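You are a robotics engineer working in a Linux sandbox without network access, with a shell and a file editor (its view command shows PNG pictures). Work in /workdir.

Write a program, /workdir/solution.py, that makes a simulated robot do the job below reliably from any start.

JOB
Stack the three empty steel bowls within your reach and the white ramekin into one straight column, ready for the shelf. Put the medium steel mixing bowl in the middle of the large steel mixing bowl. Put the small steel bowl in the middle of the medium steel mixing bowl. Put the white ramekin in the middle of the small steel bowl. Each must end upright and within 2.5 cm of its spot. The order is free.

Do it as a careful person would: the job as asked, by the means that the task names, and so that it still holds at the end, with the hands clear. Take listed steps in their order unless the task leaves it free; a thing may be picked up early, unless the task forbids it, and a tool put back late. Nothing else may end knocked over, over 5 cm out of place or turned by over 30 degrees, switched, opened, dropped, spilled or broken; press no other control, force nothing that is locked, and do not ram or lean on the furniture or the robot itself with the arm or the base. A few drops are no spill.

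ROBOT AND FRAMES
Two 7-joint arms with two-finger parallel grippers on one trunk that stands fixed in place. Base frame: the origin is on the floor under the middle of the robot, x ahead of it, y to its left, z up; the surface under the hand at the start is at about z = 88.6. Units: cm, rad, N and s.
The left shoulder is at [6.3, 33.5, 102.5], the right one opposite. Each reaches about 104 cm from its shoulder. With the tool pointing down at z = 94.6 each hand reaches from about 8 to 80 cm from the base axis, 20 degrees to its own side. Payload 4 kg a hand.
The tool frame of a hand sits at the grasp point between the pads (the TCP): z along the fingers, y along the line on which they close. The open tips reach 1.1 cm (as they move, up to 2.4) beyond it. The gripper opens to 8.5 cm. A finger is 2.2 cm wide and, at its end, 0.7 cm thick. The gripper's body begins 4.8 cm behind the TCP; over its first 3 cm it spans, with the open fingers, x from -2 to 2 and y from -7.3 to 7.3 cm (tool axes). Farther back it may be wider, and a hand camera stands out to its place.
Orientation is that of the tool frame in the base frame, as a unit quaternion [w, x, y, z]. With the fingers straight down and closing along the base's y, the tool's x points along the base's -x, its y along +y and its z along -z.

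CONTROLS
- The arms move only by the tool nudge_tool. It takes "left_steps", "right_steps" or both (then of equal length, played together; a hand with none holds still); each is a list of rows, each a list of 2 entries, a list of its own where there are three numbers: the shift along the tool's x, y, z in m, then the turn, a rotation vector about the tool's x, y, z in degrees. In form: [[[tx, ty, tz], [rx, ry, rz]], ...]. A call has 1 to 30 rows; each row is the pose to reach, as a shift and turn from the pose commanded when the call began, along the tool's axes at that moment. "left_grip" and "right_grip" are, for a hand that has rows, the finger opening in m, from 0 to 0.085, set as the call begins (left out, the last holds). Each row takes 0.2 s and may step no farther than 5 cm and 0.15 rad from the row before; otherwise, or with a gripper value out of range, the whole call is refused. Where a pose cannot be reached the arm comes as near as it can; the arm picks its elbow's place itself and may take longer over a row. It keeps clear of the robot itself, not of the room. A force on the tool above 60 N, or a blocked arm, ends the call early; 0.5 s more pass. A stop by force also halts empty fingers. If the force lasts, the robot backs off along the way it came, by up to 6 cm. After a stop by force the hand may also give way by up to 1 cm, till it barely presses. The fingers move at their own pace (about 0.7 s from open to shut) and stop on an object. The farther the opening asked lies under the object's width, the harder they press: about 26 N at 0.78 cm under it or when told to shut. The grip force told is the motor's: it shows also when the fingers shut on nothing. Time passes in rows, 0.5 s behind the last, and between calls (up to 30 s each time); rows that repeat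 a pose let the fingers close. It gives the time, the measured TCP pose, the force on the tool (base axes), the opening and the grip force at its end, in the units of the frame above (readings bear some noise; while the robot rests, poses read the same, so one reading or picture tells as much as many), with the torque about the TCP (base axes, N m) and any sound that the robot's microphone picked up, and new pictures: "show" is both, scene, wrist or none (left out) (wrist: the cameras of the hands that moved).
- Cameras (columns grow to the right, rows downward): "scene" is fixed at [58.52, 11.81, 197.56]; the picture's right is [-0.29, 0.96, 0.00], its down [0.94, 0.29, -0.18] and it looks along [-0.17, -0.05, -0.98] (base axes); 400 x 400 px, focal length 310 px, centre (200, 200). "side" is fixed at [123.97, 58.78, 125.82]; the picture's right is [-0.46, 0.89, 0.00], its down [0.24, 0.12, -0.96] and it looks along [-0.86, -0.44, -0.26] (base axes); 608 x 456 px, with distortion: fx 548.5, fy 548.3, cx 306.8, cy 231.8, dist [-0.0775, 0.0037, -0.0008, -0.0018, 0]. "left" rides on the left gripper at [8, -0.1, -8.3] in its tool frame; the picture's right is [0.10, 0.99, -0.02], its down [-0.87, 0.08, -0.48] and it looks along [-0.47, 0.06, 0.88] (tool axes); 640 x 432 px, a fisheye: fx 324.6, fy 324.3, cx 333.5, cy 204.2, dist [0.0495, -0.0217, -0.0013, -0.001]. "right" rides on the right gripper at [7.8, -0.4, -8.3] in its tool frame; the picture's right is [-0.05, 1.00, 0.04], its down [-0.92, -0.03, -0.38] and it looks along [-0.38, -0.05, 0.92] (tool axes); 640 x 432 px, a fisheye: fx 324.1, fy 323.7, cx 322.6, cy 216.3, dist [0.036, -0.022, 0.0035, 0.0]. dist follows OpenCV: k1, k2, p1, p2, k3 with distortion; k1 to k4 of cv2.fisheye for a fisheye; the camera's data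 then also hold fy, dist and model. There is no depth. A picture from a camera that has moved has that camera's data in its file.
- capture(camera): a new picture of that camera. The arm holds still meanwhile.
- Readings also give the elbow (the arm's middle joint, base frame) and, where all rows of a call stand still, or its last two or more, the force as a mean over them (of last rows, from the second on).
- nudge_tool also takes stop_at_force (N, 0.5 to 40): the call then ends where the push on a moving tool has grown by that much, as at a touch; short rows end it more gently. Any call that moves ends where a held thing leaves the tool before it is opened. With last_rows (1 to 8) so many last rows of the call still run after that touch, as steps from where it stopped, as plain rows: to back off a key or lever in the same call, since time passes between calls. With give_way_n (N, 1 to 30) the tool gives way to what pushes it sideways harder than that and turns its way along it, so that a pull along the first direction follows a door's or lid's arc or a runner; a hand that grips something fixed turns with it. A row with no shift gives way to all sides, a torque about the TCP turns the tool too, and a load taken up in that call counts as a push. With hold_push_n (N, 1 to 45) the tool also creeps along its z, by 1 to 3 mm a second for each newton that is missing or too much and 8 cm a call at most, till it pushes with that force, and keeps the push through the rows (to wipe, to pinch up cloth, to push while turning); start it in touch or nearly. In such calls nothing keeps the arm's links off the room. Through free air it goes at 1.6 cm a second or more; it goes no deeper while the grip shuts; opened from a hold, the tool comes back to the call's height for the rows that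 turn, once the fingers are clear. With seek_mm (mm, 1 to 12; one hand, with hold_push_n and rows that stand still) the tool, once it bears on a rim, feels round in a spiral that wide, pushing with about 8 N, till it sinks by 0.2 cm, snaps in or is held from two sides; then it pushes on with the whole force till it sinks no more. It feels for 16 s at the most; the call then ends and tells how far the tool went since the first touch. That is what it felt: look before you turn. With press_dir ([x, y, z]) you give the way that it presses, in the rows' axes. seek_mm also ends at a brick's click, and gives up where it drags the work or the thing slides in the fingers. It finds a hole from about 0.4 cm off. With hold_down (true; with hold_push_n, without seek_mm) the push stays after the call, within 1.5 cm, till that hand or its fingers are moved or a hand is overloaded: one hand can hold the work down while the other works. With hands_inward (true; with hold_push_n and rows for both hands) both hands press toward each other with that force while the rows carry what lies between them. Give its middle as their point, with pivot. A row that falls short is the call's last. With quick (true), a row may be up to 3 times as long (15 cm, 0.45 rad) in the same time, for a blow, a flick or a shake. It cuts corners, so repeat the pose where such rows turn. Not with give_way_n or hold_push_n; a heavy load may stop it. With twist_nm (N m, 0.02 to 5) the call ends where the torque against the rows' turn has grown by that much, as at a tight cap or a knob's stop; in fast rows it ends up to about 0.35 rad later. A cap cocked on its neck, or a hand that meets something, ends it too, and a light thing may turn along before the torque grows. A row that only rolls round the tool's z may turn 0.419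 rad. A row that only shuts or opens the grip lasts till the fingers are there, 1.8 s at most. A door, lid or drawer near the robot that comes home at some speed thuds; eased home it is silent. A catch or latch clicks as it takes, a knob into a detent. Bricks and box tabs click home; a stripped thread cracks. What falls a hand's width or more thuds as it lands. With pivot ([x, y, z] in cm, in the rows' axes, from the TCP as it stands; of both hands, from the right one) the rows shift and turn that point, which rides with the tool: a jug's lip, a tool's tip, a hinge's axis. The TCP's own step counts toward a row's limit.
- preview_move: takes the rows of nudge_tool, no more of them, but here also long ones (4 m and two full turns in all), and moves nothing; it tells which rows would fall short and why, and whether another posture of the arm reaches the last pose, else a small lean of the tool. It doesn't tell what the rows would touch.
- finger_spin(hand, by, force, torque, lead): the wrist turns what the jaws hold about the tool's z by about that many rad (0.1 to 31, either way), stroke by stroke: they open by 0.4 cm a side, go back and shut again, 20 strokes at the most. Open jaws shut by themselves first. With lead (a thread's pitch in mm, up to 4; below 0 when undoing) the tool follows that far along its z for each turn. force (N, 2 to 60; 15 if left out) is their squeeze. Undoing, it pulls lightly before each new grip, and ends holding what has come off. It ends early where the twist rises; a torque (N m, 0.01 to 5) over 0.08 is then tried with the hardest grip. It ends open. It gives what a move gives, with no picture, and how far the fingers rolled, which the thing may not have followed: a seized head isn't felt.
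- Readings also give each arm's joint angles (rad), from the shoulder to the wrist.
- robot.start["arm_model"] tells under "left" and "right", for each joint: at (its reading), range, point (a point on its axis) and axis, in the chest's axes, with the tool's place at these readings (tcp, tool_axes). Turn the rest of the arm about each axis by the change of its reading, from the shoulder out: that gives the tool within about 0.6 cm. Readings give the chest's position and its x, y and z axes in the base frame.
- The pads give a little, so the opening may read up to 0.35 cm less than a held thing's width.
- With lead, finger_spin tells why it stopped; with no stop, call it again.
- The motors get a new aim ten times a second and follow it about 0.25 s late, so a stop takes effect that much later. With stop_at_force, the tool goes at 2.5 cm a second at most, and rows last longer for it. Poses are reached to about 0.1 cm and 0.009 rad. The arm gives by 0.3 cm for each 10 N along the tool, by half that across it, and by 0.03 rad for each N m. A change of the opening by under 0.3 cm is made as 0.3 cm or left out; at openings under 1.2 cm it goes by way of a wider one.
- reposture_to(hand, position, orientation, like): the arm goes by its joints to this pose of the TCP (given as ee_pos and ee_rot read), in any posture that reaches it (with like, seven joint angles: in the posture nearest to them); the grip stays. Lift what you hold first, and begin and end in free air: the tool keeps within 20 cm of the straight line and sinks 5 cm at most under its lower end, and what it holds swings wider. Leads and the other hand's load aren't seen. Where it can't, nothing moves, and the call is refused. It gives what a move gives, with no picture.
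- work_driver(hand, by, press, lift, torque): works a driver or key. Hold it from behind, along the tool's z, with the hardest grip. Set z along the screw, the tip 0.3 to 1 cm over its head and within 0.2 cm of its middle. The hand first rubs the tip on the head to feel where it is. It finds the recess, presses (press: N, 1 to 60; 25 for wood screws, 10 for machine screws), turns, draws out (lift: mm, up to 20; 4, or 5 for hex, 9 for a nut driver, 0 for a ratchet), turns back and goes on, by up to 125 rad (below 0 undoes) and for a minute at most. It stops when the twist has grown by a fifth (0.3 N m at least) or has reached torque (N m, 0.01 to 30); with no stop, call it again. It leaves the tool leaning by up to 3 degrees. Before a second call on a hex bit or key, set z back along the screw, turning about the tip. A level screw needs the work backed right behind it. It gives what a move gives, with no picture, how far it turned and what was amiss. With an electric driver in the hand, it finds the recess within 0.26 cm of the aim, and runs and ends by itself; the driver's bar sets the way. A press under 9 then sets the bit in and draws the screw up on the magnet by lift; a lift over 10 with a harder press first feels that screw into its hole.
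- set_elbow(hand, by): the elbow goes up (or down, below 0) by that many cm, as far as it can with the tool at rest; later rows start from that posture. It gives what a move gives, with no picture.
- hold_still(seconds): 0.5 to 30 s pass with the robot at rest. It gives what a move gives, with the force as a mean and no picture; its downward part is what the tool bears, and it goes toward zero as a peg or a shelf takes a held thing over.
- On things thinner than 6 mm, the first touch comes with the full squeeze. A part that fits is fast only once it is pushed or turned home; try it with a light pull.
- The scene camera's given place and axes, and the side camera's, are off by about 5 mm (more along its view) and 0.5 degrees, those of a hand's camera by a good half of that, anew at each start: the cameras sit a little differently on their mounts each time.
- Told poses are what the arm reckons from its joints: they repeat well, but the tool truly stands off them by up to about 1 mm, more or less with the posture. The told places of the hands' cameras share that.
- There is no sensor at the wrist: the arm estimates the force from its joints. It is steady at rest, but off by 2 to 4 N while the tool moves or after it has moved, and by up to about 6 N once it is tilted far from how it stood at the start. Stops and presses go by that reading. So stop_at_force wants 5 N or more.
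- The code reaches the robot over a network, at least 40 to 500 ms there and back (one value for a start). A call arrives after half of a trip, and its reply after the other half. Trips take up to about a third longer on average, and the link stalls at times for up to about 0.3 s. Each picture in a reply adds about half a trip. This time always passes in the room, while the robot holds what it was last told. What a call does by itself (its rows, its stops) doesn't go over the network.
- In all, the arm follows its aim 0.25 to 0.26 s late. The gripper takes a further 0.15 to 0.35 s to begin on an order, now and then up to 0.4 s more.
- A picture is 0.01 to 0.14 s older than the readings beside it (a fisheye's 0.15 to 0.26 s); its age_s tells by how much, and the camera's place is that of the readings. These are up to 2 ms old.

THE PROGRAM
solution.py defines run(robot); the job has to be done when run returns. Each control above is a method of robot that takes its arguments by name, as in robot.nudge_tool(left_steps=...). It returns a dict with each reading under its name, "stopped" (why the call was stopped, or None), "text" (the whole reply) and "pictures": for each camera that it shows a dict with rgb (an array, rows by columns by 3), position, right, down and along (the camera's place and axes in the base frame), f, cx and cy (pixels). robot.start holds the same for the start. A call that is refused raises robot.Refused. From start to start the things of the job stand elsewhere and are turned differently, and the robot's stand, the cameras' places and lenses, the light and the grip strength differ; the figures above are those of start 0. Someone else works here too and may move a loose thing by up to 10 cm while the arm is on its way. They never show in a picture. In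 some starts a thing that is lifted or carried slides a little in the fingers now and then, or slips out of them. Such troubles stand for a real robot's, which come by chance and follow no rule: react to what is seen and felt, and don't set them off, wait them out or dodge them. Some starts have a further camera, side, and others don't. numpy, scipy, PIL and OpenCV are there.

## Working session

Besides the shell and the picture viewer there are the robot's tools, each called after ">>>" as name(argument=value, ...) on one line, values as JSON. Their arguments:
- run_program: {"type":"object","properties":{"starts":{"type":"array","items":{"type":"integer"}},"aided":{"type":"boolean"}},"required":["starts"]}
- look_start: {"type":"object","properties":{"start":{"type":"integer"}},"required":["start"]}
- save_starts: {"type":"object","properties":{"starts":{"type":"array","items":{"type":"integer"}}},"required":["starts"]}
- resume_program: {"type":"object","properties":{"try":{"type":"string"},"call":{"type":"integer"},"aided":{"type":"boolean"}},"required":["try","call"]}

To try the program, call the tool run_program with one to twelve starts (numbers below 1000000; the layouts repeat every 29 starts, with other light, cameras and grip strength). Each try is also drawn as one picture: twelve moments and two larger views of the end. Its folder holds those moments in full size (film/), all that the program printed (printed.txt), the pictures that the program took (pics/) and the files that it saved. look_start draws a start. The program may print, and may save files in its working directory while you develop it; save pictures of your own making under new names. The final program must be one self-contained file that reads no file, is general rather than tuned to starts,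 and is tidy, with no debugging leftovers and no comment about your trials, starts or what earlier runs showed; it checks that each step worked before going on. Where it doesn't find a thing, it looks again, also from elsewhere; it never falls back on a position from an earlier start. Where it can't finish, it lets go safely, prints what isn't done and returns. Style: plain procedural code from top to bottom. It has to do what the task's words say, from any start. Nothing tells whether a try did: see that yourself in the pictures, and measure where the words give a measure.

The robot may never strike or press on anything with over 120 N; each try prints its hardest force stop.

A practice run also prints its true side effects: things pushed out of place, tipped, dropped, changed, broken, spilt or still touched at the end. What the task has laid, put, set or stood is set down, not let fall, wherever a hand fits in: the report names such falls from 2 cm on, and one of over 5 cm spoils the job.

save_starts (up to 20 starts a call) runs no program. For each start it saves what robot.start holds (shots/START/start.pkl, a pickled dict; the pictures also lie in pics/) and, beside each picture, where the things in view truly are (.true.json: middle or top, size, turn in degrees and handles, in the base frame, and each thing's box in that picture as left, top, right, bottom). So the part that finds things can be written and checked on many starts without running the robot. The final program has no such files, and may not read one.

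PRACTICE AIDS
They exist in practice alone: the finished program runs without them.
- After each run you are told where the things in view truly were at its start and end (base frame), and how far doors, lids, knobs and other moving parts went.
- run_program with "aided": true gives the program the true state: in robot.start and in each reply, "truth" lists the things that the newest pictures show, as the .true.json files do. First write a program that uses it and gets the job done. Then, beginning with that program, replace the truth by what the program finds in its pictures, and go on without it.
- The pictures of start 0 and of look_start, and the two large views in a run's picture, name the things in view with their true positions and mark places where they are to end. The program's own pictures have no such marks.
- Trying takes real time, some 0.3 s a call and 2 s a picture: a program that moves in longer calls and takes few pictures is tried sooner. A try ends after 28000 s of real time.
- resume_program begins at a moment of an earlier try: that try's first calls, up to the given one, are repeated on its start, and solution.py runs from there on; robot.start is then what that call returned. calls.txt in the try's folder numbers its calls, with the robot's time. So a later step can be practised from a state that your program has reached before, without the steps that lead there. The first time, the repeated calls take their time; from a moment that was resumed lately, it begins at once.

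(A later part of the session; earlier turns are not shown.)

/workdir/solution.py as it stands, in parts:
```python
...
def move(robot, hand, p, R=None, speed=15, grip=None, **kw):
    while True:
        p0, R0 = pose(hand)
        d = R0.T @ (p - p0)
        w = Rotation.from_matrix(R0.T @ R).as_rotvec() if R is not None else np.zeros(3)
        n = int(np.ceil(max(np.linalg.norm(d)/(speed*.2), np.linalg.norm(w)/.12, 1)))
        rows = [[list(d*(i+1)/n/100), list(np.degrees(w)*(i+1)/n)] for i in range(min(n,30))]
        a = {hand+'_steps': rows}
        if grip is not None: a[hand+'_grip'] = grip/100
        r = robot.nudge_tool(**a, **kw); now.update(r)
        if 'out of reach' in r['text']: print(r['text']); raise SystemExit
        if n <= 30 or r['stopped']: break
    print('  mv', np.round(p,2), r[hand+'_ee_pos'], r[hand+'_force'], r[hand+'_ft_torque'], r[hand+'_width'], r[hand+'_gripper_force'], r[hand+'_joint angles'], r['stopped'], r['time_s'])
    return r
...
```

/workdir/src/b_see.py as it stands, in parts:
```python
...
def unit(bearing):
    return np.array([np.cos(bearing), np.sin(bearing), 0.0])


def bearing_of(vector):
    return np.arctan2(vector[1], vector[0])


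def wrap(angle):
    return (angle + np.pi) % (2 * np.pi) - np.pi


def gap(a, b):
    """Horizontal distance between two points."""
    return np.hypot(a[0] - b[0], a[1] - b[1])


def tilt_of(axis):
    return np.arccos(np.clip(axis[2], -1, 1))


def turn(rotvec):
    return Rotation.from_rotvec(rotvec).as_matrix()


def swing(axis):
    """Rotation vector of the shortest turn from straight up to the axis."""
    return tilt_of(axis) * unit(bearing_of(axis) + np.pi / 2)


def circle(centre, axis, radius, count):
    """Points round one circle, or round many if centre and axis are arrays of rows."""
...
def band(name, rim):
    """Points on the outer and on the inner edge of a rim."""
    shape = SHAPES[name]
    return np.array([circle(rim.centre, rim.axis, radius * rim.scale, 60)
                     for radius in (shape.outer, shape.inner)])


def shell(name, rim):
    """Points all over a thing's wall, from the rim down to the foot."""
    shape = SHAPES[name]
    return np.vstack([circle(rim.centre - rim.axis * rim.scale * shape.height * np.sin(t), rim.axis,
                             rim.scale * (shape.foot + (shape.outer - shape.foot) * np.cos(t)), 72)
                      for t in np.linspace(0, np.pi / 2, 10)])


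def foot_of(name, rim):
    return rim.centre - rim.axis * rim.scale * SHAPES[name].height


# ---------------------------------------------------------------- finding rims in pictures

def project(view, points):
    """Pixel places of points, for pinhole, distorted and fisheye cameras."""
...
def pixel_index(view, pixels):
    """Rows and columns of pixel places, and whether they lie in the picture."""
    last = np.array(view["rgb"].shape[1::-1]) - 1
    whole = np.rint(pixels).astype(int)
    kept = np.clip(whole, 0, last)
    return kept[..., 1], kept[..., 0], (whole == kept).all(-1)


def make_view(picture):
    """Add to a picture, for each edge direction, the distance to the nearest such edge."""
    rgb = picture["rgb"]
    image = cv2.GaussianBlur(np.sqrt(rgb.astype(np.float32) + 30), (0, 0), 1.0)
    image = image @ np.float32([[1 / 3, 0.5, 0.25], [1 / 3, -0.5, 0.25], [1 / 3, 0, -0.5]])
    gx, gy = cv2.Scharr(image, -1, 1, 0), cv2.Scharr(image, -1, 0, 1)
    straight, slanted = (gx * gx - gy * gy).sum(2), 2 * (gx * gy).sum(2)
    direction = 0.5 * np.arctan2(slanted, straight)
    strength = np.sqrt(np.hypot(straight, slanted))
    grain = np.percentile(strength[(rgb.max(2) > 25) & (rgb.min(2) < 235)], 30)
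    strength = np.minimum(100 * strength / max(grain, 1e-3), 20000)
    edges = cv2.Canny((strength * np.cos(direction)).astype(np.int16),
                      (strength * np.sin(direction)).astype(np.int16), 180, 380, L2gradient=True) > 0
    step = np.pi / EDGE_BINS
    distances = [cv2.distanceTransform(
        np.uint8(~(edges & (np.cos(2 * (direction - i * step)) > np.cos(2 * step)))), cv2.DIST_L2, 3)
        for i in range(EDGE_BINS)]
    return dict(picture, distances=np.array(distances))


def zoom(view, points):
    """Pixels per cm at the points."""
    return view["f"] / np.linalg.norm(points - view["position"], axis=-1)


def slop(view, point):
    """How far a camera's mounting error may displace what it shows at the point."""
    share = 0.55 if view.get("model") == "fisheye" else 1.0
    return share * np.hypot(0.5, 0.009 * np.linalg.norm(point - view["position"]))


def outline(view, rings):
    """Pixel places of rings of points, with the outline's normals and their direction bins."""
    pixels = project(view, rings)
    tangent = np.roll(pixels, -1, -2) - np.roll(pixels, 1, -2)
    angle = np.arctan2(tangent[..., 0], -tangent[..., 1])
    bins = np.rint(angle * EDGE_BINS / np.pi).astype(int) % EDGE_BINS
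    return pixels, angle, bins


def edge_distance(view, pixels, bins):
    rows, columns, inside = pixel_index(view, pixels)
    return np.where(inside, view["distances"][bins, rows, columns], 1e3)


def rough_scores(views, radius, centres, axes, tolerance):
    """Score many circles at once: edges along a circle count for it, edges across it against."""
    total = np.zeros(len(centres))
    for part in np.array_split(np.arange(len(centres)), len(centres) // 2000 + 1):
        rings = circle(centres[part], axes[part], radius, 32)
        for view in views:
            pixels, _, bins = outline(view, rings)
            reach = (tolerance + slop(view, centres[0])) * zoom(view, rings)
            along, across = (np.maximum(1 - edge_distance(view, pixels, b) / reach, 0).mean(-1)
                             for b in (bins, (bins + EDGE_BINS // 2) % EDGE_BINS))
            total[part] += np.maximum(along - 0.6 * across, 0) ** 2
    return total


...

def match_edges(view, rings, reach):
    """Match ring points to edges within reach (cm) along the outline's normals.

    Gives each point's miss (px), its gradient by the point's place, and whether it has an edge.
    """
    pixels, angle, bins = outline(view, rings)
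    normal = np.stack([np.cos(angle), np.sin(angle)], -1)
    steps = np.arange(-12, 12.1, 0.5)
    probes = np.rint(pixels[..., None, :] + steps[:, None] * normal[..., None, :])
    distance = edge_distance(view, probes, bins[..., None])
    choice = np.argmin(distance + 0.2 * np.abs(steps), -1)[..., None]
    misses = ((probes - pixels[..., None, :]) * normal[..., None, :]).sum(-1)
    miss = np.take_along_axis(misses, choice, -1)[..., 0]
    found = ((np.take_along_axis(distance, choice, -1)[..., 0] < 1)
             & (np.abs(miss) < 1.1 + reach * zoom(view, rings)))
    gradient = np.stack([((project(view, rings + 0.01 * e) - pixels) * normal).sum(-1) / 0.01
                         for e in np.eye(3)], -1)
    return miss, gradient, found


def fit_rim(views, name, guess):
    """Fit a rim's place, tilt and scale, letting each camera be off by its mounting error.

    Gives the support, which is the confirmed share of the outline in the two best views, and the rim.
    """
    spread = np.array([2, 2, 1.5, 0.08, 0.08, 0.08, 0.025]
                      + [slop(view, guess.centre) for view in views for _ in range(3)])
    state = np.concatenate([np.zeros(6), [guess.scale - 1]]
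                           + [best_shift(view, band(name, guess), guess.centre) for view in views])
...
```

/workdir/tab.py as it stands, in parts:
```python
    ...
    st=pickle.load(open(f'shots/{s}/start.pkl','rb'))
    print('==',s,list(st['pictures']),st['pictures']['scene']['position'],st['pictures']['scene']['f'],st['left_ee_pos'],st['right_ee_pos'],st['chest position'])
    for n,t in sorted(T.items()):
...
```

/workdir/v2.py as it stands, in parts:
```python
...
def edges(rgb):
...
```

View /workdir/pics/a.png

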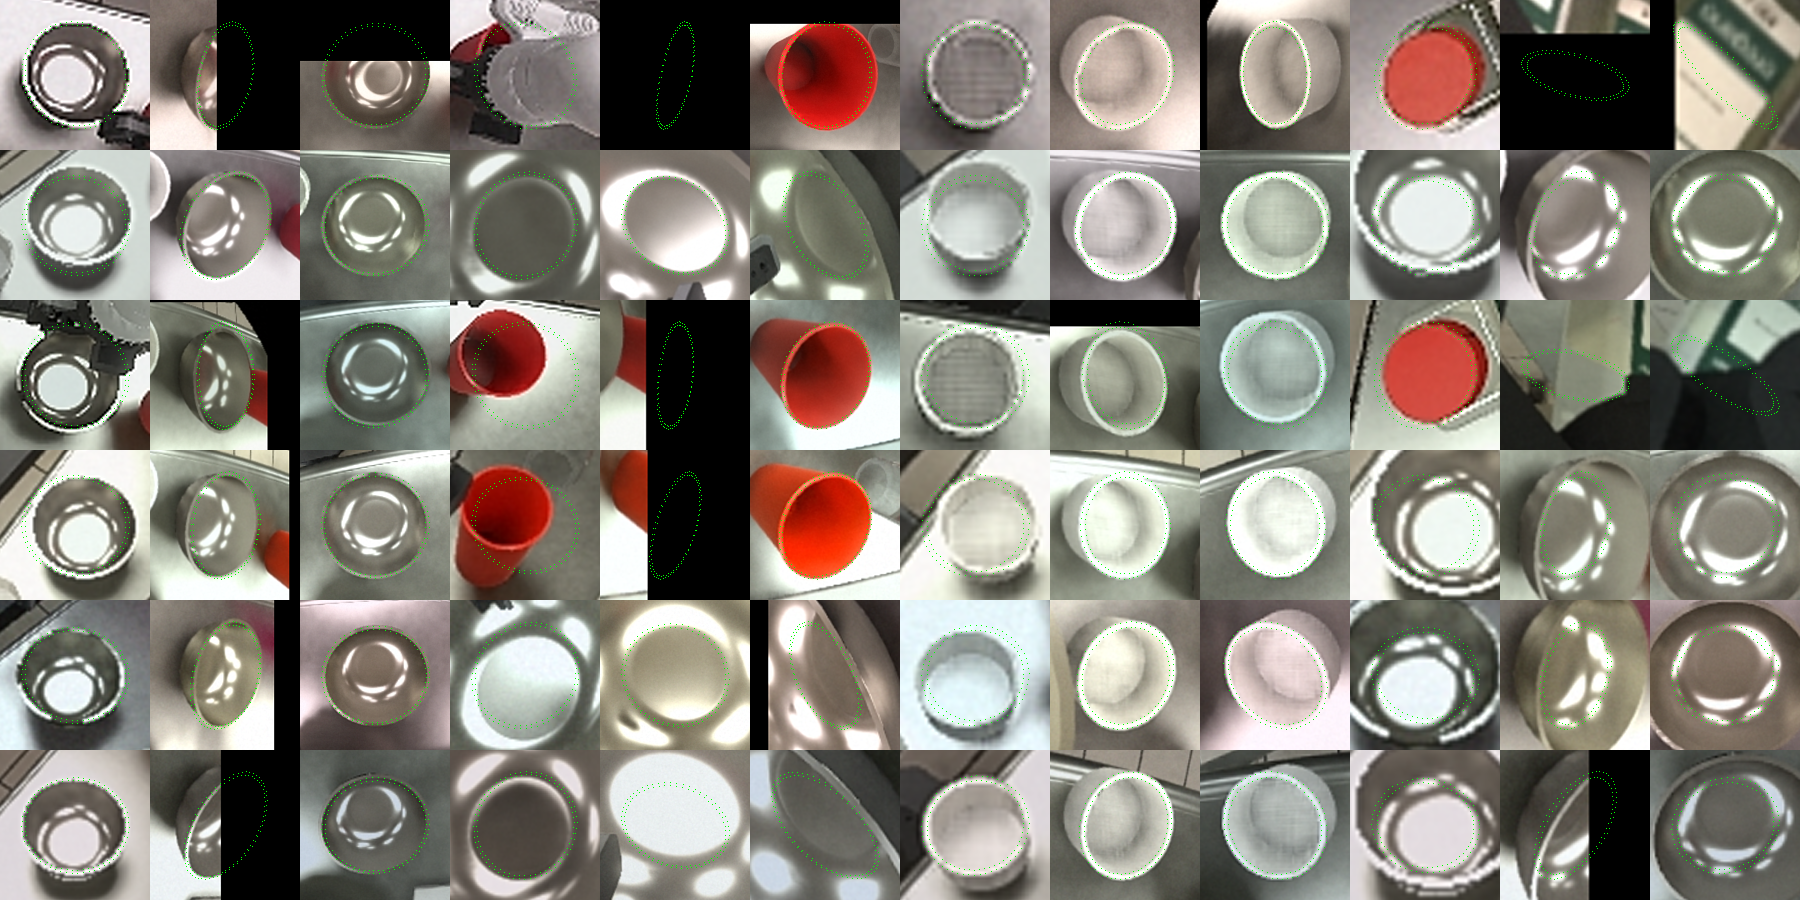

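```bash
cd /workdir; cat > src/a_head.py <<'E'
"""Nest the medium bowl, the small bowl and the ramekin in the large bowl.

Each thing is found by fitting the circular band of its rim to the edges in all cameras. It is
pinched by its wall, measured again in the hand, levelled, centred and set down by touch.
Lengths are in cm and angles in rad, in the base frame.
"""
from collections import namedtuple
from types import SimpleNamespace

import cv2
import numpy as np
from scipy.linalg import block_diag
from scipy.spatial import cKDTree
from scipy.spatial.transform import Rotation

# Nominal radii of the rim band and of the foot, and the height; the true scale is measured.
Shape = namedtuple("Shape", "outer inner foot height")
SHAPES = {
    "large bowl": Shape(16.97, 16.13, 6.5, 11.6),
    "medium bowl": Shape(13.47, 12.78, 5.2, 8.9),
    "small bowl": Shape(6.92, 6.52, 2.7, 5.5),
    "ramekin": Shape(4.28, 3.86, 4.2, 4.2),
}
NAMES = list(SHAPES)                   # from the bottom of the column to its top

# How a thing is pinched: the wall's radius and slope at the rim, the TCP's depth under the rim,
# the openings to come with and to add on letting go, and its foot's height over that of its base.
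Pinch = namedtuple("Pinch", "radius lean depth opening release seat")
PINCHES = {
    "medium bowl": Pinch(12.4, np.radians(20), 0.6, 5.0, 1.2, 0.4),
    "small bowl": Pinch(6.5, np.radians(12), -0.1, 4.0, 1.2, 0.4),
    "ramekin": Pinch(3.9, np.radians(3), -0.3, 3.6, 0.8, 1.3),
}

Rim = namedtuple("Rim", "centre axis scale")
Fit = namedtuple("Fit", "support rim errors covariance")
Pose = namedtuple("Pose", "position axes")
Grip = namedtuple("Grip", "cost hand bearing side")

HANDS = {"left": 1, "right": -1}       # sign of y on that hand's side
CAMERAS = {"scene": 1.0, "side": 1.0, "left": 0.6, "right": 0.6}   # relative mounting error
UP = np.array([0.0, 0.0, 1.0])
ROUGH_COUNTER_Z = 89.0                 # only seeds the first search
WORK_AREA = ((20.0, -55.0), (100.0, 58.0))
EDGE_BINS = 12
MIN_SUPPORT = 0.4                      # share of a rim's outline that two cameras must confirm
MAX_OFFSET = 1.5                       # from the middle of the base, for a thing to count as placed
MAX_TILT = np.radians(8)
MAX_STRETCH = 71.5                     # from shoulder to wrist
HOVER_HEIGHT = 24.0                    # of an empty hand over the counter
WATCH_HEIGHT = 35.0
MAX_TRANSFERS = 14

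# The half-open gripper and its camera as spheres in tool axes: x, y, z, radius.
HAND_SPHERES = np.array([[0, y * side, z, radius] for side in (1, -1) for y, z, radius in
                         ((2.3, 1.2, 1.1), (3.3, -2.5, 1.4), (5.0, -5.0, 1.8), (5.2, -8.0, 2.0))]
                        + [[8.5, 0, -9.5, 3.0], [-4.5, 0, -11, 2.5], [0, 0, -11, 4.5], [0, 0, -19, 5]])
E
python3 - <<'E'
s=open('src/b_see.py').read()
s=s[:s.index('def fit_rim')]
s=s.replace('def make_view(picture):','def make_view(camera, picture):').replace("return dict(picture, distances=np.array(distances))","""first = 6 * list(CAMERAS).index(camera)
    return dict(picture, distances=np.array(distances), mount=slice(first, first + 6))""")
a=s.index('def slop'); b=s.index('def outline')
s=s[:a]+'''def camera_axes(view):
    return np.column_stack([view["right"], view["down"], view["along"]])


def corrected(view, errors):
    """The view with its estimated mounting error, a shift and a turn in its own axes, taken out."""
    axes, error = camera_axes(view), errors[view["mount"]]
    right, down, along = (axes @ turn(-error[3:])).T
    return dict(view, position=view["position"] - axes @ error[:3], right=right, down=down, along=along)


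def mount_jacobian(view, points, gradient):
    """Turn a gradient by the points' places into one by the camera's mounting error."""
    axes = camera_axes(view)
    return np.concatenate([gradient @ axes, np.cross(points - view["position"], gradient) @ axes], -1)


def across_sight(view, point):
    ray = point - view["position"]
    return circle(np.zeros(3), ray / np.linalg.norm(ray), 1, 4)[:2]


def slop(world, view, point):
    """How far the still unknown part of a camera's mounting error may displace the point."""
    jacobian = mount_jacobian(view, point, across_sight(view, point))
    return np.sqrt(np.trace(jacobian @ world.covariance[view["mount"], view["mount"]] @ jacobian.T) / 2)


'''+s[b:]
a=s.index('def rough_scores'); b=s.index('def match_edges')
s=s[:a]+'''def rough_scores(world, radius, centres, axes):
    """Score many circles at once: edges along a circle count for it, edges across it against."""
    total = np.zeros(len(centres))
    for part in np.array_split(np.arange(len(centres)), len(centres) // 2000 + 1):
        rings = circle(centres[part], axes[part], radius, 32)
        for view in world.views:
            pixels, _, bins = outline(corrected(view, world.errors), rings)
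            reach = (1.0 + slop(world, view, centres[0])) * zoom(view, rings)
            along, across = (np.maximum(1 - edge_distance(view, pixels, b) / reach, 0).mean(-1)
                             for b in (bins, (bins + EDGE_BINS // 2) % EDGE_BINS))
            total[part] += np.maximum(along - 0.6 * across, 0) ** 1.5
    return total


def best_shift(view, rings, extent):
    """The shift across the line of sight that lays the rings best on one picture's edges."""
    grid = np.mgrid[-1:1:15j, -1:1:15j].reshape(2, -1).T
    shifts = extent * grid @ across_sight(view, rings.mean((0, 1)))
    pixels, _, bins = outline(view, rings + shifts[:, None, None])
    near = np.maximum(1 - edge_distance(view, pixels, bins) / (1.5 + 0.2 * zoom(view, rings)), 0)
    return shifts[np.argmax(near.mean((1, 2)) - 0.04 * (grid ** 2).sum(1))]


'''+s[b:]
s+='''def fit_rim(world, name, guess):
    """Fit a rim's place and tilt together with the cameras' mounting errors and the things' scales.

    The state holds those errors, then the rim's shift and turn, then a small free shift per view.
    The support is the confirmed share of the outline in the two best views.
    """
    count, size = len(world.errors), 6 * len(CAMERAS) + NAMES.index(name)
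    place, tilt = slice(count, count + 3), slice(count + 3, count + 6)
    spread = np.repeat([2.0, 0.1] + [0.12] * len(world.views), 3)
    prior = np.concatenate([world.errors, 0 * spread])
    stiffness = block_diag(np.linalg.inv(world.covariance), np.diag(spread ** -2))
    state, rim = prior, guess._replace(scale=1 + prior[size])
    for step, reach in enumerate((0.5, 0.4, 0.3, 0.2, 0.2, 0.12, 0.12, 0.08)):
        rings = band(name, rim)
        spokes = rings - rim.centre
        information, pull, shares = stiffness.copy(), stiffness @ (prior - state), []
        for i, view in enumerate(corrected(view, state) for view in world.views):
            own = slice(tilt.stop + 3 * i, tilt.stop + 3 * i + 3)
            lead = best_shift(view, rings, 0.5 + 2 * slop(world, view, rim.centre)) if step == 0 else 0 * UP
            miss, gradient, found = match_edges(view, rings + state[own] + lead, reach)
            found &= np.roll(found, 1, -1) & np.roll(found, -1, -1)
            shares.append(found.mean())
            jacobian = np.zeros(miss.shape + state.shape)
            jacobian[..., view["mount"]] = mount_jacobian(view, rings, gradient)
            jacobian[..., size] = (spokes * gradient).sum(-1)
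            jacobian[..., place] = jacobian[..., own] = gradient
            jacobian[..., tilt] = np.cross(spokes, gradient)
            noise = 1.2 + 0.1 * zoom(view, rings)
            weight = np.clip(shares[-1] / 0.2 - 0.75, 0, 1) / (noise ** 2 + miss ** 2)
            weighted = jacobian[found].T * weight[found]
            information += weighted @ jacobian[found]
            pull += weighted @ (miss + gradient @ lead)[found]
        state = state + np.linalg.solve(information, pull)
        rim = Rim(guess.centre + state[place], turn(state[tilt]) @ guess.axis, 1 + state[size])
    surprise = np.sqrt((state - prior) @ stiffness @ (state - prior))
    sunk = world.counter_z - shell(name, rim)[:, 2].min() if world.rims else 0
    support = np.mean(sorted(shares)[-2:]) - 0.05 * max(surprise - 4, 0) - 0.3 * max(sunk - 0.7, 0)
    return Fit(support, rim, state[:count], np.linalg.inv(information)[:count, :count])


def search_rim(world, name, centres, axes, tries):
    """The best of the fits that start from the most promising of many candidate circles."""
    radius = (SHAPES[name].outer + SHAPES[name].inner) / 2
    scores = rough_scores(world, radius, centres, axes)
    fits = []
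    for _ in range(tries):
        best = np.argmax(scores)
        fits.append(fit_rim(world, name, Rim(centres[best], axes[best], 1.0)))
        apart = (np.linalg.norm(centres - centres[best], axis=1)
                 + radius * np.linalg.norm(axes - axes[best], axis=1))
        scores[apart < 2] = -1
    return max(fits, key=lambda fit: fit.support)


def search_upright(world, name):
    """Search the whole work area for the thing standing on the counter or in a bowl."""
    (x0, y0), (x1, y1) = WORK_AREA
    heights = world.counter_z + SHAPES[name].height + np.array([0.0, 1.8])
    centres = np.stack(np.meshgrid(np.arange(x0, x1), np.arange(y0, y1), heights), -1).reshape(-1, 3)
    return search_rim(world, name, centres, np.tile(UP, (len(centres), 1)), 6)


def search_held(world, name, guess, pinch):
    """Search for a held thing that may have turned about the pinch point or slid a little."""
    random = np.random.default_rng(0)
    scatter = random.uniform(0.2, 1, (20000, 1))
    turns = turn(0.25 * scatter * random.normal(size=(20000, 3)))
    centres = pinch + turns @ (guess.centre - pinch) + 0.6 * scatter * random.normal(size=(20000, 3))
    return search_rim(world, name, centres, turns @ guess.axis, 5)


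def red_things(world):
    """Points of the space over the counter taken up by red things, such as tumblers and jar caps."""
    (x0, y0), (x1, y1) = WORK_AREA
    grid = np.stack(np.meshgrid(np.arange(x0, x1), np.arange(y0, y1 + 20),
                                world.counter_z + np.arange(4.0, 28.0, 1.5)), -1)
    seen, red = np.zeros((2,) + grid.shape[:-1], int)
    for view in world.views:
        rgb = view["rgb"].astype(int)
        mask = rgb[..., 0] > 1.7 * rgb[..., 1:].max(-1) + 10
        rows, columns, inside = pixel_index(view, project(corrected(view, world.errors), grid))
        seen += inside
        red += inside & mask[rows, columns]
    solid = (red >= 3) | ((red == 2) & (seen == 2))
    return grid[np.cumsum(solid[..., ::-1], -1)[..., ::-1] > 0]


def look(world):
    """Take pictures with all cameras and update the rims; world.seen names those confirmed."""
    world.views = [make_view(camera, world.robot.capture(camera=camera)["pictures"][camera])
                   for camera in CAMERAS if camera in world.robot.start["pictures"]]
    world.seen = set()
    for name in NAMES:
        if world.held and world.held.name == name:
            pose = tool_pose(world, world.held.hand)
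            world.rims[name] = rim_in_base(world.held.rim, pose)
            fits = [search_held(world, name, world.rims[name], pose.position)]
        else:
            fits = [search_upright(world, name)]
        if name in world.rims:
            fits.append(fit_rim(world, name, world.rims[name]))
        fit = max(fits, key=lambda fit: fit.support)
        if fit.support >= MIN_SUPPORT:
            world.rims[name] = fit.rim
            world.seen.add(name)
            world.errors, world.covariance = fit.errors, fit.covariance + 0.002 * first_covariance()
            if name == NAMES[0]:
                world.counter_z = foot_of(name, fit.rim)[2]
    if world.held:
        world.held.rim = rim_in_tool(world.rims[world.held.name], tool_pose(world, world.held.hand))


def first_covariance():
    """Uncertainty of the cameras' mounts and of the things' scales before anything is seen."""
    mounts = np.outer(list(CAMERAS.values()), np.repeat([0.5, 0.009], 3))
    return np.diag(np.append(mounts, [0.03] * len(NAMES)) ** 2)
'''
s=s.replace('''# ---------------------------------------------------------------- finding''','''def rim_in_base(rim, pose):
    return Rim(pose.position + pose.axes @ rim.centre, pose.axes @ rim.axis, rim.scale)


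def rim_in_tool(rim, pose):
    return Rim((rim.centre - pose.position) @ pose.axes, rim.axis @ pose.axes, rim.scale)


def shifted(pose, shift):
    return Pose(pose.position + shift, pose.axes)


def at_height(pose, z):
    return shifted(pose, (z - pose.position[2]) * UP)


def drawn_back(pose, distance):
    return shifted(pose, -distance * pose.axes[:, 2])


def tool_axes(heading, lean):
    """Axes of a tool that points down with its camera toward the heading, then turned by lean."""
    return turn(lean) @ np.column_stack([unit(heading), unit(heading - np.pi / 2), -UP])


# ---------------------------------------------------------------- finding''')
open('src/b_see.py','w').write(s)
E
cat > src/c_move.py <<'E'


# ---------------------------------------------------------------- moving the arms

def tool_pose(world, hand):
    axes = Rotation.from_quat(np.roll(world.readings[hand + "_ee_rot"], -1)).as_matrix()
    return Pose(np.array(world.readings[hand + "_ee_pos"], float), axes)


def measure_arm(start, hand):
    model = start["arm_model"][hand]
    points = np.array(model["point"] + [model["tcp"]])
    upper, fore, tool = np.linalg.norm(np.diff(points[1::2], axis=0), axis=1)
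    shoulder = np.append(points[0, :2], points[1, 2]) + start["chest position"]
    return SimpleNamespace(shoulder=shoulder, upper=upper, fore=fore, tool=tool,
                           sense=np.sign(model["axis"][0][2]))


def wrist_offset(arm, pose):
    return drawn_back(pose, arm.tool).position - arm.shoulder


def posture(arm, pose):
    """Approximate joint angles for a pose, with the elbow straight above the line to the wrist."""
    wrist = wrist_offset(arm, pose)
    elbow = np.arccos(np.clip((wrist @ wrist - arm.upper ** 2 - arm.fore ** 2)
                              / (2 * arm.upper * arm.fore), -1, 1))
    shoulder = (tilt_of(wrist / np.linalg.norm(wrist))
                - np.arctan2(arm.fore * np.sin(elbow), arm.upper + arm.fore * np.cos(elbow)))
    rest = (turn(bearing_of(wrist) * UP) @ turn([0, shoulder + elbow, 0])).T @ pose.axes
    return [arm.sense * bearing_of(wrist), shoulder, 0.0, elbow, -arm.sense * bearing_of(rest[:, 2]),
            tilt_of(rest[:, 2]), arm.sense * bearing_of(rest[2])]


def strain(arm, pose):
    """A cost that grows toward the arm's limits and is infinite beyond them."""
    stretch = np.linalg.norm(wrist_offset(arm, pose))
    bend, roll = np.abs(posture(arm, pose)[5:])
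    used = np.array([(stretch - 62) / (MAX_STRETCH + 0.5 - 62), (36 - stretch) / 9,
                     (bend - 1.7) / 0.3, (roll - 1.7) / 0.8])
    return np.inf if used.max() > 1 else 4 * (np.maximum(used, 0) ** 2).sum()


def within_reach(arm, pose):
    """The pose, moved level toward the shoulder as far as is needed to reach it."""
    wrist = wrist_offset(arm, pose)
    excess = np.hypot(*wrist[:2]) - np.sqrt(max(MAX_STRETCH ** 2 - wrist[2] ** 2, 0))
    return shifted(pose, -max(excess, 0) * unit(bearing_of(wrist)))


def path_between(arm, start, goal, shares, pivot):
    """Poses that carry the pivot (tool axes) straight, without rolling the wrist past its stop."""
    ends = []
    for pose in (start, goal):
        lean, plane = swing(-pose.axes[:, 2]), bearing_of(wrist_offset(arm, pose))
        heading = plane + wrap(bearing_of(turn(-lean) @ pose.axes[:, 0]) - plane)
        ends.append(np.concatenate([pose.position + pose.axes @ pivot, [heading], lean]))
    blends = ends[0] + np.outer(shares, ends[1] - ends[0])
    frames = [tool_axes(blend[3], blend[4:]) for blend in blends]
    return [Pose(blend[:3] - axes @ pivot, axes) for blend, axes in zip(blends, frames)]


def pose_error(a, b):
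    return np.linalg.norm(a.position - b.position), Rotation.from_matrix(a.axes.T @ b.axes).magnitude()


def is_at(world, hand, pose):
    distance, angle = pose_error(tool_pose(world, hand), pose)
    return distance < 1.2 and angle < 0.08


def nudge(world, hand, poses, **options):
    """Play poses as the rows of one call; tells whether the hand came to the last."""
    here = tool_pose(world, hand)
    rows = [[((pose.position - here.position) @ here.axes / 100).tolist(),
             np.degrees(Rotation.from_matrix(here.axes.T @ pose.axes).as_rotvec()).tolist()]
            for pose in poses]
    world.readings.update(world.robot.nudge_tool(**{hand + "_steps": rows}, **options))
    return not world.readings["stopped"] and is_at(world, hand, poses[-1])


def move(world, hand, goal, speed=20.0, pivot=0 * UP, **options):
    """Go to a pose with a soft start and stop (speed in cm/s); tells whether the hand arrived."""
    arm, start = world.arms[hand], tool_pose(world, hand)
    sketch = path_between(arm, start, goal, np.linspace(0, 1, 11), pivot)
    distance, angle = 10 * np.max([pose_error(a, b) for a, b in zip(sketch, sketch[1:])], 0)
    count = int(max(distance / (0.2 * speed), angle / (0.07 if world.held else 0.12))) + 1
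    paces = np.convolve(np.ones(count), np.ones(3 if speed > 3 else 1))
    poses = path_between(arm, start, goal, np.cumsum(paces) / paces.sum(), pivot)
    return all(nudge(world, hand, poses[i:i + 30], **options) for i in range(0, len(poses), 30))


def set_opening(world, hand, opening):
    nudge(world, hand, [tool_pose(world, hand)], **{hand + "_grip": min(opening, 8.5) / 100})


def rise(world, hand, height):
    """Bring the hand up to at least this height over the counter."""
    here = tool_pose(world, hand)
    if here.position[2] < world.counter_z + height - 1:
        move(world, hand, within_reach(world.arms[hand], at_height(here, world.counter_z + height)))


def watch(world, hand, x, y, aim):
    """Hold a hand high at x and at y to its own side, with its camera on the aim."""
    position = np.array([x, HANDS[hand] * y, world.counter_z + WATCH_HEIGHT])
    heading = np.clip(bearing_of(aim - position), -0.7, 0.7)
    pose = Pose(position, tool_axes(heading, 0.75 * unit(heading - np.pi / 2)))
    like = posture(world.arms[hand], pose)
    if is_at(world, hand, pose):
        return
    rise(world, hand, HOVER_HEIGHT)
    joints = world.readings[hand + "_joint angles"]
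    regular = np.abs(np.subtract(joints, posture(world.arms[hand], tool_pose(world, hand)))).max() < 0.8
    if regular and abs(joints[6]) < 2.7 and move(world, hand, pose):
        return
    rise(world, hand, WATCH_HEIGHT)
    world.readings.update(world.robot.reposture_to(
        hand=hand, position=position.tolist(), like=[float(angle) for angle in like],
        orientation=np.roll(Rotation.from_matrix(pose.axes).as_quat(), 1).tolist()))
E
cat > src/d_job.py <<'E'


# ---------------------------------------------------------------- choosing grips

def base_of(name):
    return NAMES[NAMES.index(name) - 1]


def seat_of(world, name):
    """Where the thing's rim will be once it stands in the middle of its base."""
    scale = world.rims[name].scale
    floor = foot_of(base_of(name), world.rims[base_of(name)])
    return Rim(floor + (PINCHES[name].seat + SHAPES[name].height) * scale * UP, UP, scale)


def pinch_pose(name, rim, bearing, side):
    """The tool astride the wall at a bearing from the middle; side is that of the camera."""
    pinch, tipped = PINCHES[name], turn(swing(rim.axis))
    axes = tipped @ tool_axes(bearing + side * np.pi / 2, pinch.lean * unit(bearing + np.pi / 2))
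    edge = rim.centre + pinch.radius * rim.scale * tipped @ unit(bearing)
    return drawn_back(Pose(edge, axes), -pinch.depth)


def placing_pose(arm, name, seat, side):
    """The pinch at the seat's side that faces the shoulder."""
    return pinch_pose(name, seat, bearing_of(arm.shoulder - seat.centre), side)


def obstacles(world, name):
    """Points on everything but the named thing."""
    return np.vstack([world.clutter] + [shell(other, rim) for other, rim in world.rims.items()
                                        if other != name])


def clearance(tree, pose):
    """Least distance between the obstacles and the hand on its way in to the pose."""
    return min((tree.query(drawn_back(pose, back).position + HAND_SPHERES[:, :3] @ pose.axes.T)[0]
                - HAND_SPHERES[:, 3]).min() for back in (0, 2, 4))


def plan_grip(world, name, seat):
    """The best hand and place on the rim to take the thing to the seat, or None."""
    rim, tree = world.rims[name], cKDTree(obstacles(world, name))
    grips = []
    for hand, arm in world.arms.items():
        for side in (1, -1):
            placed = placing_pose(arm, name, seat, side)
            placing = max(strain(arm, placed),
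                          strain(arm, shifted(placed, (SHAPES[base_of(name)].height + 1) * UP)))
            for away in np.radians(np.arange(-180, 180, 15)):
                bearing = bearing_of(arm.shoulder - rim.centre) + away
                pose = pinch_pose(name, rim, bearing, side)
                cost = (placing + max(strain(arm, pose), strain(arm, drawn_back(pose, 5)),
                                      strain(arm, shifted(pose, 7 * UP)))
                        + 0.5 * away ** 2 + max(5 - clearance(tree, pose), 0) ** 2)
                grips.append(Grip(cost, hand, bearing, side))
    return min(grips) if np.isfinite(min(grips).cost) else None


# ---------------------------------------------------------------- the steps of the job

def survey(world):
    """Look with both hands held high, from several places if need be; tells if all was found."""
    for x, y in ((36, 42), (42, 24), (52, 36)):
        for hand in HANDS:
            watch(world, hand, x, y, np.array([60.0, 0.0, world.counter_z]))
        look(world)
        if len(world.seen) == len(NAMES):
            world.clutter = red_things(world)
            return True
    return False


def is_placed(world, name):
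    rim, seat = world.rims[name], seat_of(world, name)
    return (gap(foot_of(name, rim), seat.centre) < MAX_OFFSET and tilt_of(rim.axis) < MAX_TILT
            and abs(rim.centre[2] - seat.centre[2]) < MAX_OFFSET)


def is_holding(world, hand):
    return 0.1 < world.readings[hand + "_width"] < 3.0


def stays(world, name):
    """Look again; tells whether the thing is still about where it was."""
    before = world.rims[name].centre
    look(world)
    return name in world.seen and np.linalg.norm(world.rims[name].centre - before) < 2


def let_go(world, hand, name):
    """Open a little, draw the fingers off the wall and rise."""
    world.held = None
    set_opening(world, hand, world.readings[hand + "_width"] + PINCHES[name].release)
    move(world, hand, drawn_back(tool_pose(world, hand), 4.5), speed=4)
    rise(world, hand, HOVER_HEIGHT)


def pick(world, name, grip):
    """Come down on the rim in stages, looking at each, and pinch it; tells whether it is held."""
    hand = grip.hand
    pose = drawn_back(pinch_pose(name, world.rims[name], grip.bearing, grip.side), 5)
    hover = within_reach(world.arms[hand], at_height(pose, world.counter_z + HOVER_HEIGHT))
    if not (move(world, hand, hover, **{hand + "_grip": PINCHES[name].opening / 100}) and stays(world, name)):
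        return False
    pose = drawn_back(pinch_pose(name, world.rims[name], grip.bearing, grip.side), 5)
    if not (move(world, hand, pose, speed=10) and stays(world, name)):
        return False
    pose = pinch_pose(name, world.rims[name], grip.bearing, grip.side)
    if move(world, hand, drawn_back(pose, 4), speed=5) and move(world, hand, pose, speed=2.5, stop_at_force=8):
        set_opening(world, hand, 0)
        if is_holding(world, hand):
            world.held = SimpleNamespace(name=name, hand=hand, rim=rim_in_tool(world.rims[name], pose))
            return True
    let_go(world, hand, name)
    return False


def levelled(world, pose, centre):
    """The tool pose, near to the given one in its axes, that holds the rim level about a centre."""
    held = world.held.rim
    axes = turn(-swing(pose.axes @ held.axis)) @ pose.axes
    return Pose(centre - axes @ held.centre, axes)


def carry_and_place(world, name, grip):
    hand, arm = grip.hand, world.arms[grip.hand]
    top = world.counter_z + SHAPES[NAMES[0]].height + 3 + SHAPES[name].height
    here = tool_pose(world, hand)
    if not move(world, hand, within_reach(arm, shifted(here, (top - world.rims[name].centre[2]) * UP)), speed=8):
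        return False
    look(world)
    move(world, hand, within_reach(arm, levelled(world, tool_pose(world, hand), np.append(world.rims[name].centre[:2], top))), speed=8, pivot=world.held.rim.centre)
    for stage in range(3):
        seat = seat_of(world, name)
        pose = levelled(world, placing_pose(arm, name, seat, grip.side), seat.centre)
        if stage == 0:
            ok = move(world, hand, within_reach(arm, shifted(pose, (top - seat.centre[2]) * UP)), speed=14, pivot=world.held.rim.centre)
        elif stage == 1:
            ok = (move(world, hand, shifted(pose, (SHAPES[base_of(name)].height + 1) * UP), speed=8, pivot=world.held.rim.centre)
                  and move(world, hand, shifted(pose, 2.5 * UP), speed=6))
        else:
            move(world, hand, shifted(pose, 1.2 * UP), speed=2.5)
            move(world, hand, shifted(pose, -1.2 * UP), speed=0.8, stop_at_force=5)
            return True
        if not ok:
            return False
        look(world)


def run(robot):
    world = SimpleNamespace(
        robot=robot, readings=dict(robot.start), arms={hand: measure_arm(robot.start, hand) for hand in HANDS},
        counter_z=ROUGH_COUNTER_Z, views=[], rims={}, seen=set(), clutter=np.empty((0, 3)), held=None,
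        errors=np.zeros(len(first_covariance())), covariance=first_covariance())
    for _ in range(5):
        if len(world.seen) < len(NAMES) and not survey(world):
            break
        todo = [name for name in PINCHES if not is_placed(world, name)]
        if not todo:
            break
        name = todo[0]
        grip = plan_grip(world, name, seat_of(world, name))
        if not grip:
            break
        other = "left" if grip.hand == "right" else "right"
        reach = max(HANDS[other] * rim.centre[1] for rim in (world.rims[name], seat_of(world, name)))
        watch(world, other, 36, max(42, reach + 30), np.array([60.0, 0.0, world.counter_z]))
        if pick(world, name, grip):
            if not carry_and_place(world, name, grip):
                look(world)
                return
            let_go(world, grip.hand, name)
        rise(world, grip.hand, HOVER_HEIGHT)
        look(world)
    survey(world)
E
cat > src/hook.py <<'E'


import pickle as _pk, time as _tm
_N={'large bowl':'large steel mixing bowl','medium bowl':'steel mixing bowl','small bowl':'small steel bowl','ramekin':'ramekin'}
_T={}; _L=[]; _F={}; _LOG=open('log.txt','w')
def print(*a): _LOG.write(' '.join(map(str,a))+'\n'); _LOG.flush()
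class _R:
    def __init__(s,r): s.r=r; s.start=r.start; s.Refused=r.Refused; s.n=0
    def __getattr__(s,k):
        def f(**kw):
            r=getattr(s.r,k)(**kw); s.n+=1
            if k=='capture': _T.update({t['name']:t for t in r.get('truth',[])})
            elif 'time_s' in r:
                h=kw.get('hand') or ('left' if 'left_steps' in kw else 'right')
                ex=[l[:150] for l in r['text'].split('\n') if not l.startswith(('left_','right_','chest','time_s')) and 'joints allow' not in l]
                print(f"  #{s.n} {r['time_s']} {k[:5]} {h[0]} n{len(kw.get(h+'_steps',[]))}",{a:b for a,b in kw.items() if 'grip' in a or 'force' in a} or '',r[h+'_ee_pos'],'F',r[h+'_force'],'w',r[h+'_width'],r[h+'_gripper_force'],'q',np.round(r[h+'_joint angles'],1).tolist(),ex or '')
            return r
        return f
_fit0,_look0,_run0,_plan0=fit_rim,look,run,plan_grip
def fit_rim(w,n,g):
    f=_fit0(w,n,g); _F.setdefault(n,[]).append(f); return f
def plan_grip(*a):
    g=_plan0(*a); print('PLAN',a[1],g and (round(g.cost,1),g.hand,round(np.degrees(g.bearing)),g.side)); return g
def look(w,*a,**k):
    import copy
    _T.clear(); _F.clear(); pre=copy.deepcopy({k:v for k,v in vars(w).items() if k not in('robot','views','readings')}); pre['readings']={k:v for k,v in w.readings.items() if k!='pictures'}
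    t0=_tm.process_time(); out=_look0(w,*a,**k)
    _L.append(dict(pre=pre,call=w.robot.n,truth=dict(_T),cams=len(w.views),args=(a,k),rims=dict(w.rims)))
    def plain(o):
        if isinstance(o,tuple) and hasattr(o,'_fields'): return ('NT',type(o).__name__,tuple(o))
        if isinstance(o,SimpleNamespace): return SimpleNamespace(**plain(vars(o)))
        if isinstance(o,dict): return {a:plain(b) for a,b in o.items()}
        return o
    _L[-1]=plain(_L[-1]); _pk.dump(_L,open('looks.pkl','wb'))
    o=f'LOOK{len(_L)-1} #{w.robot.n} {_tm.process_time()-t0:.1f}s'
    for n in NAMES:
        if n not in _F: continue
        r=w.rims.get(n); o+=f" | {n[0]}{'*' if w.held and w.held.name==n else ''}{'' if n in w.seen else ' UNSEEN'}"
        if r is None: o+=f" {max(f.support for f in _F[n]):.2f}"; continue
        o+=f" {max([f.support for f in _F[n] if np.linalg.norm(f.rim.centre-r.centre)<2],default=0):.2f}/{max([f.support for f in _F[n] if np.linalg.norm(f.rim.centre-r.centre)>2],default=0):.2f} t{np.degrees(tilt_of(r.axis)):.0f}"
        c=r.centre-r.axis*SHAPES[n].height/2
        if _N[n] in _T:
            t=_T[_N[n]]; e=c-t['centre']; o+=f"({t['tilt']}) e{e[0]:+.1f}{e[1]:+.1f}{e[2]:+.1f}"+(' BAD' if np.linalg.norm(e)>1 and n in w.seen else '')
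        else: o+=' @%.1f,%.1f,%.1f'%tuple(c)
    print(o); return out
def run(robot): _run0(_R(robot))
E
cat > build.sh <<'E'
cat src/a_head.py src/b_see.py src/c_move.py src/d_job.py > core.py
if [ "$1" = final ]; then cp core.py solution.py; else cat core.py src/hook.py $2 > solution.py; fi
python3 -c "import core"
E
sh build.sh
```

```text
(no output)
```

>>> run_program(starts=[1,2,3], aided=true)

```text
start 1: the program ran to its end; ended at 190 s after 130 calls; force stops 0; side effects: none; picture: runs/005_start1/film.png
truly, at the start (base frame, cm): steel mixing bowl middle [62.5, -1.7, 94.2], turned -104.0 degrees; line bowl top [49.1, -34.8, 90.1], turned 173.0 degrees; small steel bowl middle [37.7, 9.9, 92.5], turned 169.0 degrees; bowl m top [62.5, -1.7, 90.1], turned -104.0 degrees; ramekin middle [36.2, -6.5, 91.9], turned 36.0 degrees; bowl s top [37.7, 9.9, 90.1], turned 169.0 degrees; red tumbler middle [41.0, 36.0, 96.5], turned 125.0 degrees; large steel mixing bowl middle [49.1, -34.8, 95.5], turned 173.0 degrees; white vinegar bottle middle [45.3, 54.4, 101.9], turned 122.0 degrees; garlic powder jar middle [76.9, -38.6, 100.1], turned -130.0 degrees
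truly, at the end (base frame, cm): steel mixing bowl middle [48.7, -34.7, 94.6], turned -133.0 degrees; line bowl top [48.9, -34.9, 90.1], turned 172.0 degrees; small steel bowl middle [48.5, -34.6, 93.3], turned 124.0 degrees; bowl m top [48.7, -34.7, 90.6], turned -133.0 degrees; ramekin middle [48.6, -34.6, 94.0], turned -12.0 degrees; bowl s top [48.5, -34.6, 91.0], turned 124.0 degrees; red tumbler middle [41.0, 36.0, 96.5], turned 125.0 degrees; white vinegar bottle middle [45.3, 54.4, 101.9], turned 122.0 degrees; large steel mixing bowl middle [48.9, -34.9, 95.5], turned 172.0 degrees

start 2: the program ran to its end; ended at 244 s after 147 calls; force stops 0; side effects: none; picture: runs/005_start2/film.png
truly, at the start (base frame, cm): steel mixing bowl middle [72.6, 8.7, 93.3], turned 172.0 degrees; line bowl top [46.7, -23.7, 89.3], turned 16.0 degrees; small steel bowl middle [44.4, 21.0, 91.6], turned 63.0 degrees; bowl m top [72.6, 8.7, 89.3], turned 172.0 degrees; ramekin middle [49.5, 1.0, 91.0], turned -164.0 degrees; bowl s top [44.4, 21.0, 89.3], turned 63.0 degrees; large steel mixing bowl middle [46.7, -23.7, 94.7], turned 16.0 degrees; red tumbler middle [40.2, 38.5, 95.6], turned 147.0 degrees; white vinegar bottle middle [39.5, 59.7, 101.5], turned 148.0 degrees
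truly, at the end (base frame, cm): steel mixing bowl middle [46.1, -23.0, 93.7], turned 144.0 degrees; line bowl top [46.2, -22.9, 89.3], turned 17.0 degrees; small steel bowl middle [46.4, -22.8, 92.4], turned 37.0 degrees; bowl m top [46.1, -23.0, 89.7], turned 144.0 degrees; ramekin middle [46.4, -23.1, 93.1], turned -136.0 degrees; bowl s top [46.4, -22.8, 90.1], turned 37.0 degrees; red tumbler middle [40.2, 38.5, 95.6], turned 147.0 degrees; white vinegar bottle middle [39.5, 59.7, 101.5], turned 148.0 degrees; large steel mixing bowl middle [46.2, -22.9, 94.7], turned 17.0 degrees

start 3: the program ran to its end; ended at 215 s after 145 calls; force stops 0; side effects: none; picture: runs/005_start3/film.png
truly, at the start (base frame, cm): steel mixing bowl middle [75.1, 24.6, 94.0], turned -88.0 degrees; line bowl top [46.4, -10.4, 89.9], turned -167.0 degrees; small steel bowl middle [32.5, 36.8, 92.3], turned -12.0 degrees; bowl m top [75.1, 24.6, 89.9], turned -88.0 degrees; ramekin middle [31.2, 13.2, 91.7], turned 22.0 degrees; bowl s top [32.5, 36.8, 89.9], turned -12.0 degrees; large steel mixing bowl middle [46.4, -10.4, 95.3], turned -167.0 degrees; red tumbler middle [36.6, 54.8, 96.3], turned -157.0 degrees; white vinegar bottle middle [36.8, 69.8, 102.6], turned -159.0 degrees; garlic powder jar middle [79.2, -23.9, 98.9], turned -124.0 degrees
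truly, at the end (base frame, cm): steel mixing bowl middle [46.0, -9.7, 94.4], turned -121.0 degrees; line bowl top [46.1, -9.8, 89.9], turned -166.0 degrees; small steel bowl middle [45.7, -8.9, 93.1], turned -149.0 degrees; bowl m top [46.0, -9.7, 90.3], turned -121.0 degrees; ramekin middle [45.7, -8.8, 93.8], turned 14.0 degrees; bowl s top [45.7, -8.9, 90.7], turned -149.0 degrees; red tumbler middle [36.6, 54.8, 96.3], turned -157.0 degrees; white vinegar bottle middle [36.8, 69.8, 102.6], turned -159.0 degrees; large steel mixing bowl middle [46.1, -9.8, 95.3], turned -166.0 degrees
```

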